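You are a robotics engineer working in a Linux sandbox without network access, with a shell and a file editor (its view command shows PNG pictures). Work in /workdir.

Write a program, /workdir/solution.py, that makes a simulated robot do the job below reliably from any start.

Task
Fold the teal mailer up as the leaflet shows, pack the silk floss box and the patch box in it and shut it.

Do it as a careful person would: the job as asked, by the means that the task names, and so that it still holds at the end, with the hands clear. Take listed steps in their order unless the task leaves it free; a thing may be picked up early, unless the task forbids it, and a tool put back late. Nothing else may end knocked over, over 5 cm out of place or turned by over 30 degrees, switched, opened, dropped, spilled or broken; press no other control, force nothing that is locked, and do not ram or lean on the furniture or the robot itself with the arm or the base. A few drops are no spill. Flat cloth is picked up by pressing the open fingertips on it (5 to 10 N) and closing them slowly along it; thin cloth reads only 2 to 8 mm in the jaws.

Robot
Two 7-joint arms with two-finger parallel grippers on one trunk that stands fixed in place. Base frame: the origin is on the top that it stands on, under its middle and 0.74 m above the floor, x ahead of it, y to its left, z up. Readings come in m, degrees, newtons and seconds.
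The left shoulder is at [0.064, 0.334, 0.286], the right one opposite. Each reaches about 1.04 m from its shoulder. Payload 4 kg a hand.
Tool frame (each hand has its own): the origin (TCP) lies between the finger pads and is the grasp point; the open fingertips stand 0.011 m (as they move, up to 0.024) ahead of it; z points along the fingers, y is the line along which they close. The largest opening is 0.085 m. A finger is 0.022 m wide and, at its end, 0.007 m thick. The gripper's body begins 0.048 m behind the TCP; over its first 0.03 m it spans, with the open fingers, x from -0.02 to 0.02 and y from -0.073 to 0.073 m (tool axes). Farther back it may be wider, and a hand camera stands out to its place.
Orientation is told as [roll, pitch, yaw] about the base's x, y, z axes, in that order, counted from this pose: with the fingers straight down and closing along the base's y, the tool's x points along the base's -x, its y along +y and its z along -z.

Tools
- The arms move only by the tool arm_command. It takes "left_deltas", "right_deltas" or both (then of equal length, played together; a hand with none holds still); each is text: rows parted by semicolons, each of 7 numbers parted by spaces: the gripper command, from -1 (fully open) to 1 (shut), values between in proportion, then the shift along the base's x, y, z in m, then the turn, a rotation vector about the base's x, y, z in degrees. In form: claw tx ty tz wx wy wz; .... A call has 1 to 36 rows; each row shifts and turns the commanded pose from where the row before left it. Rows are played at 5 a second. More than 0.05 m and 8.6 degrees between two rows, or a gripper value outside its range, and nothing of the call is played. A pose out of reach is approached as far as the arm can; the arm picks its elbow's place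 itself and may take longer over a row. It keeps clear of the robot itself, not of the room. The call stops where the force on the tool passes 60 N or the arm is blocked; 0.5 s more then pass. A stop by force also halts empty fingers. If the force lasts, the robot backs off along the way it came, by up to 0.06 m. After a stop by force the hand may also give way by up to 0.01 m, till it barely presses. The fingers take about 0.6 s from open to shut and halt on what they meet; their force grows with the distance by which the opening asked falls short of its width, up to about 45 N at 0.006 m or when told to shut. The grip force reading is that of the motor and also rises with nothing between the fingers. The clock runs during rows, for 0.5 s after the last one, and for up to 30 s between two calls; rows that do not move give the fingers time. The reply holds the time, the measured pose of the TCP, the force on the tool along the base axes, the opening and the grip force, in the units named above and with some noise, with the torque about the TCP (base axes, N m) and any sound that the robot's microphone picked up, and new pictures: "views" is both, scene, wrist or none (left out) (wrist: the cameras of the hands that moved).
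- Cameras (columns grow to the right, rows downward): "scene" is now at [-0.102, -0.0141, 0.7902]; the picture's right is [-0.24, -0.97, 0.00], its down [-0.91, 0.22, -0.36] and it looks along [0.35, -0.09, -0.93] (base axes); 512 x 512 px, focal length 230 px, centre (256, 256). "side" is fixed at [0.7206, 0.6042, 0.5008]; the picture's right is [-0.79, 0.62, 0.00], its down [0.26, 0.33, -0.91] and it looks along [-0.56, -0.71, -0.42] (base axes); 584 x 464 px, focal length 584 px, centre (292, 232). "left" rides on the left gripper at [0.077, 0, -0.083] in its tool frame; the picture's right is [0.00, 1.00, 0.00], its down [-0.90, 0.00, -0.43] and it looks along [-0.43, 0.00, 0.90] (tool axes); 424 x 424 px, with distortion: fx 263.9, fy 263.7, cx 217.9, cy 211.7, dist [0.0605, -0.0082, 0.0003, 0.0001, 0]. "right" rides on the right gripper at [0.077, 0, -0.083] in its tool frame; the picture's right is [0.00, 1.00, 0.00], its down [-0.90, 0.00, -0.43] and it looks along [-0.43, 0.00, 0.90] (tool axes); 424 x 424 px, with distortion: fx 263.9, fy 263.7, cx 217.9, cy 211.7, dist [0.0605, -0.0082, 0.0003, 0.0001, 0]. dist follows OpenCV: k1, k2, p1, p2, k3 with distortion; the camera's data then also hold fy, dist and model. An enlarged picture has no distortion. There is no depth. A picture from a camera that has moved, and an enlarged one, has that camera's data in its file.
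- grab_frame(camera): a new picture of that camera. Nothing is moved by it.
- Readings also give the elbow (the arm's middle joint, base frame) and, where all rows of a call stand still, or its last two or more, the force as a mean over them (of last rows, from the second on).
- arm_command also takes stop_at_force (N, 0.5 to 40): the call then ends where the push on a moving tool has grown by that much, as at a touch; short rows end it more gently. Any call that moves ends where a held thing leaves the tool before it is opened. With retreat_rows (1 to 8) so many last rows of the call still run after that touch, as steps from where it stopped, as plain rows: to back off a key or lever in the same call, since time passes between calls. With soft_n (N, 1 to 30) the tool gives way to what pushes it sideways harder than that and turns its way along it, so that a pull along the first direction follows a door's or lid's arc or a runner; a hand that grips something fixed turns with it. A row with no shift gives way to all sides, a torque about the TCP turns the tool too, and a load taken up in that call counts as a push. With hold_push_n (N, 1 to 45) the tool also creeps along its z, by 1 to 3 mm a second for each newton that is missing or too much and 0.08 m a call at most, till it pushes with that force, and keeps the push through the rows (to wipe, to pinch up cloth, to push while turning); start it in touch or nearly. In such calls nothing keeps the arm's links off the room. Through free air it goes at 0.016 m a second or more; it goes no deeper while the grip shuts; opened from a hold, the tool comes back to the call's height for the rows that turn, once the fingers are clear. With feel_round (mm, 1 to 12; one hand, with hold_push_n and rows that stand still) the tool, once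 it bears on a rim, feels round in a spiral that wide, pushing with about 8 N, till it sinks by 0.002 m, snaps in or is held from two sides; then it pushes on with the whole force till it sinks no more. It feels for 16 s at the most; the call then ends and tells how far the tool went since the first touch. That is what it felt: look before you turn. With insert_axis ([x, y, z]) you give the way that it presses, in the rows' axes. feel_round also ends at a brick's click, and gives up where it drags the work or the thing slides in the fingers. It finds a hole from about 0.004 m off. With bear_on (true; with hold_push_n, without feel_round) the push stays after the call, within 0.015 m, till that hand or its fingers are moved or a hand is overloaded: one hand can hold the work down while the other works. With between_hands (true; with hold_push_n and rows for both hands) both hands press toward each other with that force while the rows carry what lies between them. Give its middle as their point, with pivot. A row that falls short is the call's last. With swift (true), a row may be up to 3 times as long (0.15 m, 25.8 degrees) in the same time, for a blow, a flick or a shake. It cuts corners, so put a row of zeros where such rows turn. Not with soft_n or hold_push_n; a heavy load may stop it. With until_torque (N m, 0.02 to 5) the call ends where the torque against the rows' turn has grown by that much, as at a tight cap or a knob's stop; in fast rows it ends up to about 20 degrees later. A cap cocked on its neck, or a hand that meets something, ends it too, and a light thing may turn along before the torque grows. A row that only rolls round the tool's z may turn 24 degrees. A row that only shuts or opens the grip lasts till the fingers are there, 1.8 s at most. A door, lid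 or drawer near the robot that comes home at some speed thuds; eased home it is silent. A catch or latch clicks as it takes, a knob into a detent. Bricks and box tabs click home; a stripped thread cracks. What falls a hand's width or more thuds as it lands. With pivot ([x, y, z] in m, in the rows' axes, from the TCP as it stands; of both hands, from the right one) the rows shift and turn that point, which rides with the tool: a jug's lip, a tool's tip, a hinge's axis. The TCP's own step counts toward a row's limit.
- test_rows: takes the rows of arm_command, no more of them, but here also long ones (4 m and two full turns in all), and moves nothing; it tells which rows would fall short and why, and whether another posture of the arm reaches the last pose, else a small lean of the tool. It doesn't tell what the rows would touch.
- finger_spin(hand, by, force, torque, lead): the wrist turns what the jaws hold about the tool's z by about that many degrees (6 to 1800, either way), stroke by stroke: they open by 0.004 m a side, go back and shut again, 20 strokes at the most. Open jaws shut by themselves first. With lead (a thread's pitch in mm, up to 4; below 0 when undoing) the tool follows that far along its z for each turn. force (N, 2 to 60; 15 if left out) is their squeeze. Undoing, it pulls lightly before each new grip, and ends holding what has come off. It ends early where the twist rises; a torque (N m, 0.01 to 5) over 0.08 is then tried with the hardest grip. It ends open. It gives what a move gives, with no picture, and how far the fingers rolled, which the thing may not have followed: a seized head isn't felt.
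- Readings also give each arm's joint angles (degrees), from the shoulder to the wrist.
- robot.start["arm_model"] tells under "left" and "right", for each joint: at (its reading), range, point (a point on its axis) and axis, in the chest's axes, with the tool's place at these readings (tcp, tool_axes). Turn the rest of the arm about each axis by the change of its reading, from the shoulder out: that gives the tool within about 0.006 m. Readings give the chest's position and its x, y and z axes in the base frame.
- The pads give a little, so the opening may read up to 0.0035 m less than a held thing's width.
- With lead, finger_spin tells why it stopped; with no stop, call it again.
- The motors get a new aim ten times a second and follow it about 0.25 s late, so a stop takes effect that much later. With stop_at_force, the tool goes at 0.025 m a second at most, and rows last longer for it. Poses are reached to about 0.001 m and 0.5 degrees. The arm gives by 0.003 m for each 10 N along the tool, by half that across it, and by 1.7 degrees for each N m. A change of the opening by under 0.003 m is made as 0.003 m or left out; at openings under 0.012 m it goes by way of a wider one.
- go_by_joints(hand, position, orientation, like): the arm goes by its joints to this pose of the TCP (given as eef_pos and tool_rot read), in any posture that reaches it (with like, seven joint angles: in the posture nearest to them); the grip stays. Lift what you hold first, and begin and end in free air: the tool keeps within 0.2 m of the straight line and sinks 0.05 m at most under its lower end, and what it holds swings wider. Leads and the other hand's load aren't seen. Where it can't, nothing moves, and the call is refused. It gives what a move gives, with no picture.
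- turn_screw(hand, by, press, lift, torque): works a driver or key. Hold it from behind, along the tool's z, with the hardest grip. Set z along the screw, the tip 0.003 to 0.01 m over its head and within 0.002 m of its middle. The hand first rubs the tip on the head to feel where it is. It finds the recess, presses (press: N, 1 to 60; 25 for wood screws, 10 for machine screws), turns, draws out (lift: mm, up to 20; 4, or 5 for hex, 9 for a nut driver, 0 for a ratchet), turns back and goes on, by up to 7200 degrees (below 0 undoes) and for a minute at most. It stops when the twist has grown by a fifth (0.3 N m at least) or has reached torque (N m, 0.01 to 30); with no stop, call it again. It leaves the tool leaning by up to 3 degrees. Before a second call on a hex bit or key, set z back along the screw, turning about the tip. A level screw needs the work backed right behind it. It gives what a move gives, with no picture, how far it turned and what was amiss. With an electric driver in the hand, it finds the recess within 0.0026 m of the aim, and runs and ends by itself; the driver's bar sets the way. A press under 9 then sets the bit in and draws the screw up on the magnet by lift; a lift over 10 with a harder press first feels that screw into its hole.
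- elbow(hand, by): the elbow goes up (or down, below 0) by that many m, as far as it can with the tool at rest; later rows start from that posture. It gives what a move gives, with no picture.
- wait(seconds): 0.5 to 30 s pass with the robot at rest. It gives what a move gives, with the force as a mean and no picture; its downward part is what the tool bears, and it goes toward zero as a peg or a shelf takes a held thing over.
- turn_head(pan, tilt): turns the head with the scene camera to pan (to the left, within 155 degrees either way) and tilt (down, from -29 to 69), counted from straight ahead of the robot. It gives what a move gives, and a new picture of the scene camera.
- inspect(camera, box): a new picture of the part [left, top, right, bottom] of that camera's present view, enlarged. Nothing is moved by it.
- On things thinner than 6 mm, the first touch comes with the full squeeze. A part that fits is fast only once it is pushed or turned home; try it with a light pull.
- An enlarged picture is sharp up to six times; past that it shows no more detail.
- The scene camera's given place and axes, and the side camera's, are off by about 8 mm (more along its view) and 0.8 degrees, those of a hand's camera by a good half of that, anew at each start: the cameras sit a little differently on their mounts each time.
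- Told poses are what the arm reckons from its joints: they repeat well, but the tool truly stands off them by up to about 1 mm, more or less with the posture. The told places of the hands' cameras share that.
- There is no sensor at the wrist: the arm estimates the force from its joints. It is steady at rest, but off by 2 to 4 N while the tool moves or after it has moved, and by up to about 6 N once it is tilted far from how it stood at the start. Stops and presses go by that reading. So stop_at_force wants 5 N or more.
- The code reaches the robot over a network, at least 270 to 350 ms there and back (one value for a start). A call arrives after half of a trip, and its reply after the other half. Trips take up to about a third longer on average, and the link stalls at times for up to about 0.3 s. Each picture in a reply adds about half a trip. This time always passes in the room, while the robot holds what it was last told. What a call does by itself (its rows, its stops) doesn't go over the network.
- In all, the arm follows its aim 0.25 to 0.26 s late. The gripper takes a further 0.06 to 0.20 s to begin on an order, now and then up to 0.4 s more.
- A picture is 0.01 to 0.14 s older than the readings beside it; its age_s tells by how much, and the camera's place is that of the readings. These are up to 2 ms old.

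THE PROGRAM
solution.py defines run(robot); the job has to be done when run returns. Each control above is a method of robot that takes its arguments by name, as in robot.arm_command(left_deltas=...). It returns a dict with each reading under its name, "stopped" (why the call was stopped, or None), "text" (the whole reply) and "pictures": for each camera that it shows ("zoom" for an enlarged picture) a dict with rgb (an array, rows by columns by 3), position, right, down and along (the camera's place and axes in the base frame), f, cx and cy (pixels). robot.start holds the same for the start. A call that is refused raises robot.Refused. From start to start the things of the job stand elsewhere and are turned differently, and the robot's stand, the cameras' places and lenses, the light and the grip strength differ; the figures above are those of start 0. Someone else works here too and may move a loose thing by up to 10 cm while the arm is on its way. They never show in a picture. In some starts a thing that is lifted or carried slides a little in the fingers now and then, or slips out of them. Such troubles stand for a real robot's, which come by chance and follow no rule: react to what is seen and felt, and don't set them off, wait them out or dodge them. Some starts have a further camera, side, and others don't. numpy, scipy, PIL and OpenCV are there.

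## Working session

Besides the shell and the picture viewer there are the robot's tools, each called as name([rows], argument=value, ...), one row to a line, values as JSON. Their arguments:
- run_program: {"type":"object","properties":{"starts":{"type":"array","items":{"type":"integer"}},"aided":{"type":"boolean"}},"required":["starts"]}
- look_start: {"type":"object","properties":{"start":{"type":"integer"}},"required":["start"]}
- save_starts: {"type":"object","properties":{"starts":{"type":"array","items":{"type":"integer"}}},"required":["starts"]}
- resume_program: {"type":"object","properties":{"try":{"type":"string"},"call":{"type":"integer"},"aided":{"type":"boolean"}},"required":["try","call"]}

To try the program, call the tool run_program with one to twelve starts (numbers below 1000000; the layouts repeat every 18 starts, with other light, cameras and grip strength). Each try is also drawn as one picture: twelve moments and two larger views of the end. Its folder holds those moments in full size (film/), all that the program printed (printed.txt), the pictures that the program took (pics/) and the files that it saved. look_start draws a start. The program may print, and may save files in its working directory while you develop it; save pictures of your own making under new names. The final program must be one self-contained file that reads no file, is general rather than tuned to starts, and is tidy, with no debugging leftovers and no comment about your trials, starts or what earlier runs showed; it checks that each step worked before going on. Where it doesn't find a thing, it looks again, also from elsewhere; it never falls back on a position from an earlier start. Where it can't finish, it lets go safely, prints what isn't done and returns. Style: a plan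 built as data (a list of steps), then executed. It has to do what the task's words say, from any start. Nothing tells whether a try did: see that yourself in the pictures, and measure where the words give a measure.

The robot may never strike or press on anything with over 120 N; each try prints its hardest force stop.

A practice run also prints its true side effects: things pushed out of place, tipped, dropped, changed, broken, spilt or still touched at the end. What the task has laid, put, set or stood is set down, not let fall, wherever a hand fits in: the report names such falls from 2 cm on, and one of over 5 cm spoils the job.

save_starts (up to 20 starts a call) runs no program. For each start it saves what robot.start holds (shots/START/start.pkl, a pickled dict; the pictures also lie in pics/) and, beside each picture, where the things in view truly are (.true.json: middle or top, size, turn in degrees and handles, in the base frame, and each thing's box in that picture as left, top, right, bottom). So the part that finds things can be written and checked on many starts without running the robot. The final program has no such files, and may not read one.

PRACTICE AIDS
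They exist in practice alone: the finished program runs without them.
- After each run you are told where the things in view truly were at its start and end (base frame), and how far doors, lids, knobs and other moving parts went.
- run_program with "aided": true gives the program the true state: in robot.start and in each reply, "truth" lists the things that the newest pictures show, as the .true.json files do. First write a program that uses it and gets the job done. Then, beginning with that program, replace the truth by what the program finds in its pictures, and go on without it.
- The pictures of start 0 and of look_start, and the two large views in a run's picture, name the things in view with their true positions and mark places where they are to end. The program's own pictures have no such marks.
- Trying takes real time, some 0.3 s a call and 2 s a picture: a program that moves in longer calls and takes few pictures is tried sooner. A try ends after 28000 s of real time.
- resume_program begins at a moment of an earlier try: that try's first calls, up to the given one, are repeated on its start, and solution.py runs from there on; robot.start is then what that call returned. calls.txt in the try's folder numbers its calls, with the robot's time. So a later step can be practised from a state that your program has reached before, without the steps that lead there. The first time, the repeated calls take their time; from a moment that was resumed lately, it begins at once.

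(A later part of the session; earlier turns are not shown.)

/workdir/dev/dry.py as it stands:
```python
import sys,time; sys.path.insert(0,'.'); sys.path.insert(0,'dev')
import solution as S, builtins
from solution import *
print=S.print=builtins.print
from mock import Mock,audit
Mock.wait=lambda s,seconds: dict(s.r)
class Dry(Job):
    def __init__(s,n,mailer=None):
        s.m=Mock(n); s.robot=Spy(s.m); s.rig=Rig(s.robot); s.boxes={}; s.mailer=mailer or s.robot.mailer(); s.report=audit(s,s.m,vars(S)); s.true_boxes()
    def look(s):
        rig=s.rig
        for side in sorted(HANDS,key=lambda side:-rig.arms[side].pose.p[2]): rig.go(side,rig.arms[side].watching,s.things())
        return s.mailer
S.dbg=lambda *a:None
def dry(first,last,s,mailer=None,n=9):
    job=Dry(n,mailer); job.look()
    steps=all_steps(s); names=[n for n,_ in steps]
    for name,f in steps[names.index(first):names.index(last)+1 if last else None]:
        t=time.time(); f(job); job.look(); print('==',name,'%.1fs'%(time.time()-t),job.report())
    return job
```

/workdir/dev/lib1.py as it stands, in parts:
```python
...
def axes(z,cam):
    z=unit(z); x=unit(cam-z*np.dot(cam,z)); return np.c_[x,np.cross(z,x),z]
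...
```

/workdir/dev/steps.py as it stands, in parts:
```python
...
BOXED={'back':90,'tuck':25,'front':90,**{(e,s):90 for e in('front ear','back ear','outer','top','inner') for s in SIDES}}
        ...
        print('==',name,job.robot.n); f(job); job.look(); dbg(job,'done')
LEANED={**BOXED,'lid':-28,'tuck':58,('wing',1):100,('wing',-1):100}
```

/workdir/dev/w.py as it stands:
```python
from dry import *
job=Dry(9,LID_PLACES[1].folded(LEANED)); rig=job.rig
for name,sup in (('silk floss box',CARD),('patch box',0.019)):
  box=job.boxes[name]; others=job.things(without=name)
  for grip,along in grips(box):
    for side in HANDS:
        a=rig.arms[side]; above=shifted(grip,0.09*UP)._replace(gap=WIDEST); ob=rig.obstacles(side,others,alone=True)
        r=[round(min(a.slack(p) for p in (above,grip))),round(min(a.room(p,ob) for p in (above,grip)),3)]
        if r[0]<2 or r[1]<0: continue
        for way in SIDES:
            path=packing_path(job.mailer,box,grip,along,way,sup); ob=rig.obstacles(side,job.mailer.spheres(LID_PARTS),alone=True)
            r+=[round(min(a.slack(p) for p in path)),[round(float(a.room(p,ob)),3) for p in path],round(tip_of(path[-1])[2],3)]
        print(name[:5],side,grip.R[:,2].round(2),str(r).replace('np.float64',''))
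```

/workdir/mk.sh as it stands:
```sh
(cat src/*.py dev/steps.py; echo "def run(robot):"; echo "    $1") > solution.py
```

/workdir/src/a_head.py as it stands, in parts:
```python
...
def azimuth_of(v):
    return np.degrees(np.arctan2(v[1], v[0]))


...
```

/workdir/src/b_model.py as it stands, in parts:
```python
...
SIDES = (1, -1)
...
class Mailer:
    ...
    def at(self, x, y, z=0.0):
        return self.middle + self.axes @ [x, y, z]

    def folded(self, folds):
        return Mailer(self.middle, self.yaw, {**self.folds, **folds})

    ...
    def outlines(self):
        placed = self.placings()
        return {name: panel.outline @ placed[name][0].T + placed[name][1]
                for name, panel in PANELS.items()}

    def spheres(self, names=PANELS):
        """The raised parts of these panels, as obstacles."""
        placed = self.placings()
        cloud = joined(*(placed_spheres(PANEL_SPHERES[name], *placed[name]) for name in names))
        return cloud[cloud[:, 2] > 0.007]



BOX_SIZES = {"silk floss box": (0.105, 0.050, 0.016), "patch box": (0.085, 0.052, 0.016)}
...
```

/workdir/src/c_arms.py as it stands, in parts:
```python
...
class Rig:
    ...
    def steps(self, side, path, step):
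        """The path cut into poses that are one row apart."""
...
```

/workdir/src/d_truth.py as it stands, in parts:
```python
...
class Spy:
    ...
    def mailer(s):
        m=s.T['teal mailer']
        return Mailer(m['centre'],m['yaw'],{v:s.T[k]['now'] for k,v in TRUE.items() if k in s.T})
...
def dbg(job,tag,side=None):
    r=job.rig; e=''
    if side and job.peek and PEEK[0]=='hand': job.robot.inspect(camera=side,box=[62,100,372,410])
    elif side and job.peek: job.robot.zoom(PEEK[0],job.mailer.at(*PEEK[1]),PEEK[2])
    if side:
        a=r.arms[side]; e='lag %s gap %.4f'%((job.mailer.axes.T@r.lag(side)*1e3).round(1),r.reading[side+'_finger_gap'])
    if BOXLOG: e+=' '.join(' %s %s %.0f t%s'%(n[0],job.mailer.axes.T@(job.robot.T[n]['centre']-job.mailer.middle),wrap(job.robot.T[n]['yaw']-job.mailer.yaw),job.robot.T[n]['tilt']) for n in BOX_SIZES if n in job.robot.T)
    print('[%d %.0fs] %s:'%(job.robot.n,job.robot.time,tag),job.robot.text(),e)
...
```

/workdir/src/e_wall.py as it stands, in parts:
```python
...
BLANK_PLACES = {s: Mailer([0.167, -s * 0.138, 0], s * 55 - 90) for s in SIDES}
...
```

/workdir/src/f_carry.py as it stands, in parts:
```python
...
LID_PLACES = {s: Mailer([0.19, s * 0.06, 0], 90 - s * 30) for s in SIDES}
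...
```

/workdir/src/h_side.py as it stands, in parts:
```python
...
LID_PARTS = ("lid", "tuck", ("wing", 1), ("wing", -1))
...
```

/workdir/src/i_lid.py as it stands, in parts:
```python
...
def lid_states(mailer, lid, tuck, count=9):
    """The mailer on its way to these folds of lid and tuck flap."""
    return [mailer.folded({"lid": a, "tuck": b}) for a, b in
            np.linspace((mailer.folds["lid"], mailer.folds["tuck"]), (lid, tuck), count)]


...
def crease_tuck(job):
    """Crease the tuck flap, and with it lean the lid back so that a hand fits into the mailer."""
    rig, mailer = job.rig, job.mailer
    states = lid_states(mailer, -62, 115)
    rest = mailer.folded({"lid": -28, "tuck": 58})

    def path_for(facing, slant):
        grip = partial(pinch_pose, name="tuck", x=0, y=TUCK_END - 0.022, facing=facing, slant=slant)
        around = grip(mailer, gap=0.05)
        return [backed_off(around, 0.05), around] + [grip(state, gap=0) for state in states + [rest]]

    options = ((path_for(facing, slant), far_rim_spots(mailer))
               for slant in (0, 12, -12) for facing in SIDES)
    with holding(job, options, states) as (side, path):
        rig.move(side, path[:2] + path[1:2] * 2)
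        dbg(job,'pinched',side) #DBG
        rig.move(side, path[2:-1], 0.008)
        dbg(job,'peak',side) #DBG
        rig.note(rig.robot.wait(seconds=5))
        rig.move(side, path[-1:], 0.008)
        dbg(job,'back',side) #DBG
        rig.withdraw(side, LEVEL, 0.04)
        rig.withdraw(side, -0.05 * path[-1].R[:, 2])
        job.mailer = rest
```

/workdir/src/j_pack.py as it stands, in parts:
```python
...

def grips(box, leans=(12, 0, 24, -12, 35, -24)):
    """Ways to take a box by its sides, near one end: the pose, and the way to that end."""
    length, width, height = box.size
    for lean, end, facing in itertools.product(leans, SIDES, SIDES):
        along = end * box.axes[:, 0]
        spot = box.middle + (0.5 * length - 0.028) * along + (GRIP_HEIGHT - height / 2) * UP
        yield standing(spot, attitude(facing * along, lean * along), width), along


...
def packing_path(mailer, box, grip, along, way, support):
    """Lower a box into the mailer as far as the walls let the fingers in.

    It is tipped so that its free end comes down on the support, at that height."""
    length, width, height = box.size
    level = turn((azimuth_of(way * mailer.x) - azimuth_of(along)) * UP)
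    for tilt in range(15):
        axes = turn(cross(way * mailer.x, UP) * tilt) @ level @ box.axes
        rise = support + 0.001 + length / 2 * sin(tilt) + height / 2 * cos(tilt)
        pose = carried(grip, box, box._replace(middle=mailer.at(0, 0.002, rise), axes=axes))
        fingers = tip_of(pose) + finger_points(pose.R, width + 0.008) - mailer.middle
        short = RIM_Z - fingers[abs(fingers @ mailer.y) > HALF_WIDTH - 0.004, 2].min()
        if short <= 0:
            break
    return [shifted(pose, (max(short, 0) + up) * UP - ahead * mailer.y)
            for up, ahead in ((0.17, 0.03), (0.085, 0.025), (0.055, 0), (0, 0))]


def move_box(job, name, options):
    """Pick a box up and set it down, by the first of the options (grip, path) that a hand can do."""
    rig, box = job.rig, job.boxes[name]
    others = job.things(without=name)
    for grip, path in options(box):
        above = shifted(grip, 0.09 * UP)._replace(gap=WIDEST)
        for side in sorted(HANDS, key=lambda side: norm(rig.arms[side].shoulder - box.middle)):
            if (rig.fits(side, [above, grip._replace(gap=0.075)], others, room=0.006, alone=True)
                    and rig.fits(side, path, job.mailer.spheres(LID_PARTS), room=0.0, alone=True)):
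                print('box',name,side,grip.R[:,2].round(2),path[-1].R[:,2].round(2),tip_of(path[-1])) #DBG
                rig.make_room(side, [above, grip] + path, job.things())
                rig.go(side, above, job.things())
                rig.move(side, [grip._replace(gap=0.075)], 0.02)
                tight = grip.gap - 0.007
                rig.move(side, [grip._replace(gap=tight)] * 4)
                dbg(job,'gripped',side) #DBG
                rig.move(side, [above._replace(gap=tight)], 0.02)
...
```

```bash
cd /workdir && python3 - <<'E'
p='src/j_pack.py'; s=open(p).read()
s=s.replace("mailer.at(0, 0.002, rise)","mailer.at(0, 0.0005, rise)").replace("HALF_WIDTH - 0.004, 2]","HALF_WIDTH - 0.002, 2]")
s=s.replace("((0.17, 0.03), (0.085, 0.025), (0.055, 0), (0, 0))","((0.17, 0.03), (0.08, 0.02), (0.045, 0.005), (0, 0))")
open(p,'w').write(s)
p='src/i_lid.py'; s=open(p).read()
s=s.replace("lid_states(mailer, -62, 115)","lid_states(mailer, -76, 115)").replace('{"lid": -28, "tuck": 58}','{"lid": -36, "tuck": 58}')
open(p,'w').write(s)
p='dev/steps.py'; s=open(p).read()
s=s.replace("'lid':-28","'lid':-36")
open(p,'w').write(s)
E
sh mk.sh "BOXLOG.append(1); PEEK[:]='side',(0,0.0,0.08),0.3; go(robot,'crease tuck','patch',s=-1,folds=BOXED)"; python3 dev/w.py | head -50;  cat > dev/w2.py <<'E'
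from dry import *
dry('crease tuck',None,-1,LID_PLACES[1].folded(BOXED).folded({('wing',1):100,('wing',-1):100}))
E
python3 dev/w2.py
```

```text
silk  left [-0.09 -0.19 -0.98] [20, (0.049), 3, [0.076, 0.031, 0.018, -0.003], (0.025), 10, [0.076, 0.031, 0.018, -0.003], (0.025)]
silk  left [-0.09 -0.19 -0.98] [24, (0.021), 3, [0.076, 0.031, 0.018, -0.003], (0.025), 10, [0.076, 0.031, 0.018, -0.003], (0.025)]
silk  left [ 0.  0. -1.] [14, (0.012), 10, [0.077, 0.037, 0.022, -0.001], (0.028), 2, [0.077, 0.037, 0.022, -0.001], (0.028)]
silk  left [-0.18 -0.36 -0.91] [14, (0.054), 3, [0.077, 0.025, 0.009, -0.008], (0.028), 23, [0.077, 0.025, 0.009, -0.008], (0.028)]
silk  right [-0.18 -0.36 -0.91] [5, (0.054), 38, [0.077, 0.025, 0.009, -0.008], (0.028), -5, [0.077, 0.025, 0.009, -0.008], (0.028)]
silk  left [-0.18 -0.36 -0.91] [14, (0.035), 3, [0.077, 0.025, 0.009, -0.008], (0.028), 10, [0.077, 0.025, 0.009, -0.008], (0.028)]
silk  left [-0.09 -0.19 -0.98] [18, (0.016), 26, [0.078, 0.037, 0.023, -0.0], (0.032), 2, [0.078, 0.037, 0.023, -0.001], (0.032)]
silk  left [-0.26 -0.51 -0.82] [16, (0.032), 2, [0.078, 0.02, 0.0, -0.019], (0.031), 31, [0.078, 0.02, 0.0, -0.019], (0.031)]
silk  right [-0.26 -0.51 -0.82] [14, (0.032), 24, [0.078, 0.02, 0.0, -0.019], (0.031), -5, [0.078, 0.02, 0.0, -0.019], (0.031)]
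silk  left [-0.26 -0.51 -0.82] [16, (0.054), 2, [0.078, 0.02, 0.0, -0.019], (0.031), 6, [0.078, 0.02, 0.0, -0.019], (0.031)]
silk  left [-0.18 -0.36 -0.91] [15, (0.004), 3, [0.08, 0.036, 0.015, -0.005], (0.038), -2, [0.08, 0.036, 0.015, -0.005], (0.038)]
silk  left [-0.18 -0.36 -0.91] [15, (0.024), 32, [0.08, 0.036, 0.015, -0.005], (0.038), 1, [0.08, 0.036, 0.015, -0.005], (0.038)]
patch left [-0.12 -0.39 -0.91] [4, (0.054), 3, [0.078, 0.029, 0.012, -0.009], (0.034), 26, [0.078, 0.029, 0.012, -0.009], (0.034)]
patch left [-0.17 -0.55 -0.82] [13, (0.032), 1, [0.079, 0.024, 0.002, -0.018], (0.037), 34, [0.079, 0.024, 0.002, -0.018], (0.037)]
hold left [ 0.0703 -0.0119  0.0661] [-0.56 -0.14 -0.82] [-0.4 -0.8  0.4] work [0.     0.0145 0.2202] [-0.37  0.21 -0.91]
== crease tuck 1.2s {'slack': ((14.8), 'left', 0, (0.347, 0.5, 0.342)), 'room': (0.016, 'right', 7, (0.102, 0.111, 0.129))}Traceback (most recent call last):
  File "/workdir/dev/w2.py", line 2, in <module>
    dry('crease tuck',None,-1,LID_PLACES[1].folded(BOXED).folded({('wing',1):100,('wing',-1):100}))
    ~~~^^^^^^^^^^^^^^^^^^^^^^^^^^^^^^^^^^^^^^^^^^^^^^^^^^^^^^^^^^^^^^^^^^^^^^^^^^^^^^^^^^^^^^^^^^^^
  File "/workdir/dev/dry.py", line 19, in dry
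    t=time.time(); f(job); job.look(); print('==',name,'%.1fs'%(time.time()-t),job.report())
                   ~^^^^^
  File "/workdir/solution.py", line 1441, in pack
    move_box(job, name, options)
    ~~~~~~~~^^^^^^^^^^^^^^^^^^^^
  File "/workdir/solution.py", line 1433, in move_box
    raise Failure(f"no hand can move the {name}")
solution.Failure: no hand can move the silk floss box
```

```bash
cd /workdir && python3 - <<'E'
p='src/j_pack.py'; s=open(p).read()
s=s.replace("def grips(box, leans=(12, 0, 24, -12, 35, -24)):","def grips(box, leans=(12, 0, 22, -12, -22, -32, 32)):")
s=s.replace("job.mailer.spheres(LID_PARTS), room=0.0,","job.mailer.spheres(LID_PARTS[1:]), room=0.0,")
open(p,'w').write(s)
E
sed -i 's/spheres(LID_PARTS)/spheres(LID_PARTS[1:])/' dev/w.py
sh mk.sh "BOXLOG.append(1); PEEK[:]='side',(0,0.0,0.08),0.3; go(robot,'crease tuck','patch',s=-1,folds=BOXED)"; python3 dev/w.py | head -50; python3 dev/w2.py
```

```text
silk  left [-0.09 -0.19 -0.98] [20, (0.049), 3, [0.076, 0.031, 0.018, 0.01], (0.025), 10, [0.076, 0.031, 0.018, 0.01], (0.025)]
silk  left [-0.09 -0.19 -0.98] [24, (0.021), 3, [0.076, 0.031, 0.018, 0.01], (0.025), 10, [0.076, 0.031, 0.018, 0.01], (0.025)]
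silk  left [ 0.  0. -1.] [14, (0.012), 10, [0.077, 0.037, 0.023, 0.02], (0.028), 2, [0.077, 0.037, 0.023, 0.02], (0.028)]
silk  left [-0.17 -0.33 -0.93] [14, (0.058), 2, [0.077, 0.026, 0.01, -0.004], (0.028), 21, [0.077, 0.026, 0.01, -0.004], (0.028)]
silk  right [-0.17 -0.33 -0.93] [3, (0.058), 40, [0.077, 0.026, 0.01, -0.004], (0.028), -2, [0.077, 0.026, 0.01, -0.004], (0.028)]
silk  left [-0.17 -0.33 -0.93] [14, (0.032), 2, [0.077, 0.026, 0.01, -0.004], (0.028), 11, [0.077, 0.026, 0.01, -0.004], (0.028)]
silk  left [-0.09 -0.19 -0.98] [18, (0.016), 26, [0.078, 0.037, 0.023, 0.013], (0.032), 2, [0.078, 0.037, 0.023, 0.013], (0.032)]
silk  left [-0.17 -0.33 -0.93] [17, (0.003), 3, [0.08, 0.036, 0.018, -0.001], (0.037), -3, [0.08, 0.036, 0.018, -0.001], (0.037)]
silk  left [-0.17 -0.33 -0.93] [17, (0.024), 33, [0.08, 0.036, 0.018, -0.001], (0.037), 1, [0.08, 0.036, 0.018, -0.001], (0.037)]
silk  left [-0.24 -0.47 -0.85] [13, (0.013), 2, [0.065, 0.035, 0.006, -0.015], (0.043), -3, [0.081, 0.035, 0.006, -0.016], (0.043)]
silk  left [-0.24 -0.47 -0.85] [13, (0.027), 26, [0.065, 0.035, 0.006, -0.015], (0.043), 2, [0.081, 0.035, 0.006, -0.016], (0.043)]
silk  right [-0.24 -0.47 -0.85] [3, (0.027), -7, [0.081, 0.035, 0.006, -0.015], (0.043), 2, [0.081, 0.035, 0.006, -0.016], (0.043)]
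silk  left [-0.24 -0.47 -0.85] [14, (0.039), 2, [0.078, 0.022, 0.003, -0.018], (0.031), 28, [0.078, 0.022, 0.003, -0.018], (0.031)]
silk  right [-0.24 -0.47 -0.85] [12, (0.039), 28, [0.078, 0.022, 0.003, -0.018], (0.031), -6, [0.078, 0.022, 0.003, -0.018], (0.031)]
silk  left [-0.24 -0.47 -0.85] [14, (0.048), 2, [0.078, 0.022, 0.003, -0.018], (0.031), 7, [0.078, 0.022, 0.003, -0.018], (0.031)]
patch left [-0.11 -0.36 -0.93] [2, (0.058), 3, [0.078, 0.029, 0.013, -0.007], (0.033), 26, [0.078, 0.029, 0.013, -0.007], (0.033)]
patch left [-0.15 -0.51 -0.85] [6, (0.038), 25, [0.056, 0.034, -0.0, -0.02], (0.045), 2, [0.082, 0.034, -0.0, -0.021], (0.045)]
patch left [-0.15 -0.51 -0.85] [10, (0.038), 2, [0.079, 0.026, 0.005, -0.018], (0.037), 32, [0.079, 0.026, 0.005, -0.018], (0.037)]
hold left [ 0.0703 -0.0119  0.0661] [-0.56 -0.14 -0.82] [-0.4 -0.8  0.4] work [0.     0.0145 0.2202] [-0.37  0.21 -0.91]
== crease tuck 1.2s {'slack': ((14.8), 'left', 0, (0.347, 0.5, 0.342)), 'room': (0.016, 'right', 7, (0.102, 0.111, 0.129))}
box silk floss box left [-0.09 -0.19 -0.98] [-0.02 -0.03 -1.  ] [0.2017 0.0813 0.0245]
== floss 0.2s {'slack': ((2.6), 'left', 22, (0.202, 0.082, 0.046)), 'room': (0.004, 'left', 22, (0.202, 0.082, 0.046))}Traceback (most recent call last):
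  File "/workdir/dev/w2.py", line 2, in <module>
    dry('crease tuck',None,-1,LID_PLACES[1].folded(BOXED).folded({('wing',1):100,('wing',-1):100}))
    ~~~^^^^^^^^^^^^^^^^^^^^^^^^^^^^^^^^^^^^^^^^^^^^^^^^^^^^^^^^^^^^^^^^^^^^^^^^^^^^^^^^^^^^^^^^^^^^
  File "/workdir/dev/dry.py", line 19, in dry
    t=time.time(); f(job); job.look(); print('==',name,'%.1fs'%(time.time()-t),job.report())
                   ~^^^^^
  File "/workdir/solution.py", line 1441, in pack
    move_box(job, name, options)
    ~~~~~~~~^^^^^^^^^^^^^^^^^^^^
  File "/workdir/solution.py", line 1433, in move_box
    raise Failure(f"no hand can move the {name}")
solution.Failure: no hand can move the patch box
```

```bash
cd /workdir && cat > dev/top.py <<'E'
from dry import *
K=520
def px(p): return (int(420-p[1]*K),int(230-p[0]*K))
ims=[]
for n in range(18):
    job=Dry(n); im=np.full((300,840,3),255,np.uint8)
    for s in SIDES:
        for m in (BLANK_PLACES[s],):
            for o in m.outlines().values(): cv2.polylines(im,[np.int32([px(p) for p in o])],True,(215,215,215),1)
        cv2.circle(im,px((0.064,s*0.334)),int(0.052*K),(90,90,90),-1)
    cv2.circle(im,px((0,0)),int(0.04*K),(90,90,90),-1)
    for o in job.mailer.outlines().values(): cv2.polylines(im,[np.int32([px(p) for p in o])],True,(130,130,0),1)
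    t=''
    for (name,b),c in zip(job.boxes.items(),((0,170,190),(200,80,255))):
        cv2.fillPoly(im,[np.int32([px(b.middle+b.axes@[i*b.size[0]/2,j*b.size[1]/2,0]) for i,j in((1,1),(1,-1),(-1,-1),(-1,1))])],c)
        t+=' %s %s %.0f'%(name[0],b.middle[:2],azimuth_of(b.axes[:,0]))
    for x in (0,0.28): cv2.line(im,px((x,-1)),px((x,1)),(200,230,200))
    cv2.putText(im,str(n),(5,30),0,1,(0,0,0),2); cv2.rectangle(im,(0,0),(839,299),(0,0,0)); ims.append(im)
    print(n,job.mailer.middle[:2],job.mailer.yaw,t,[job.robot.T[k]['size'] for k in BOX_SIZES if k in job.robot.T], [a.shoulder for a in job.rig.arms.values()][0])
cv2.imwrite('v/a.png',cv2.resize(np.vstack([np.hstack(ims[i:i+3]) for i in range(0,18,3)]),None,fx=0.7,fy=0.7,interpolation=cv2.INTER_AREA))
E
python3 dev/top.py
```

```text
0 [ 0.137 -0.084] 110.0  s [ 0.19  -0.372] -155 p [0.172 0.259] 173 [[0.105, 0.05, 0.016], [0.085, 0.052, 0.016]] [0.06   0.33   0.2859]
1 [ 0.194 -0.116] -154.0  s [ 0.138 -0.557] 18 p [0.18 0.09] 57 [[0.105, 0.05, 0.016], [0.085, 0.052, 0.016]] [0.0601 0.3297 0.2858]
2 [ 0.136 -0.022] 114.0  s [ 0.161 -0.281] 93 p [0.183 0.352] 81 [[0.105, 0.05, 0.016], [0.085, 0.052, 0.016]] [0.0601 0.3299 0.2858]
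3 [ 0.117 -0.149] 155.0  s [0.142 0.108] 77 p [ 0.143 -0.681] -105 [[0.105, 0.05, 0.016], [0.085, 0.052, 0.016]] [0.06   0.33   0.2858]
4 [ 0.166 -0.089] 97.0  s [ 0.177 -0.412] -105 p [0.168 0.343] -126 [[0.105, 0.05, 0.016], [0.085, 0.052, 0.016]] [0.06   0.3299 0.2859]
5 [0.117 0.184] 10.0  s [0.107 0.622] 160 p [ 0.063 -0.111] 91 [[0.105, 0.05, 0.016], [0.085, 0.052, 0.016]] [0.0599 0.33   0.286 ]
6 [0.176 0.178] 133.0  s [ 0.122 -0.128] -51 p [0.21 0.39] -179 [[0.105, 0.05, 0.016], [0.085, 0.052, 0.016]] [0.06  0.33  0.286]
7 [ 0.111 -0.161] 72.0  s [0.073 0.225] 5 p [ 0.114 -0.582] -88 [[0.105, 0.05, 0.016], [0.085, 0.052, 0.016]] [0.06   0.3301 0.2859]
8 [0.138 0.092] -77.0  s [0.177 0.37 ] -110 p [ 0.093 -0.195] -135 [[0.105, 0.05, 0.016], [0.085, 0.052, 0.016]] [0.0599 0.3299 0.2859]
9 [0.107 0.148] -175.0  s [ 0.166 -0.272] -117 p [0.184 0.39 ] -107 [[0.105, 0.05, 0.016], [0.085, 0.052, 0.016]] [0.0601 0.3301 0.2859]
10 [ 0.195 -0.258] 112.0  s [ 0.138 -0.595] 169 p [ 0.246 -0.01 ] 79 [[0.105, 0.05, 0.016], [0.085, 0.052, 0.016]] [0.0601 0.3299 0.2856]
11 [0.154 0.148] 73.0  s [ 0.248 -0.195] -2 p [0.047 0.554] 35 [[0.105, 0.05, 0.016], [0.085, 0.052, 0.016]] [0.0601 0.3301 0.2858]
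12 [ 0.161 -0.068] -121.0  s [0.189 0.223] -108 p [ 0.171 -0.306] -159 [[0.105, 0.05, 0.016], [0.085, 0.052, 0.016]] [0.0599 0.3299 0.286 ]
13 [0.154 0.119] 139.0  s [ 0.139 -0.146] -159 p [0.197 0.439] -103 [[0.105, 0.05, 0.016], [0.085, 0.052, 0.016]] [0.0601 0.3299 0.2859]
14 [0.204 0.042] -176.0  s [0.192 0.253] -159 p [ 0.035 -0.21 ] -172 [[0.105, 0.05, 0.016], [0.085, 0.052, 0.016]] [0.0598 0.33   0.2858]
15 [ 0.146 -0.089] 171.0  s [0.091 0.117] -119 p [ 0.07 -0.55] 1 [[0.105, 0.05, 0.016], [0.085, 0.052, 0.016]] [0.06   0.3301 0.2858]
16 [0.129 0.148] 144.0  s [ 0.131 -0.163] 113 p [0.204 0.369] -79 [[0.105, 0.05, 0.016], [0.085, 0.052, 0.016]] [0.0602 0.3299 0.2858]
17 [ 0.073 -0.18 ] -93.0  s [0.26  0.014] 13 p [ 0.196 -0.396] 70 [[0.105, 0.05, 0.016], [0.085, 0.052, 0.016]] [0.06   0.3301 0.2858]
```

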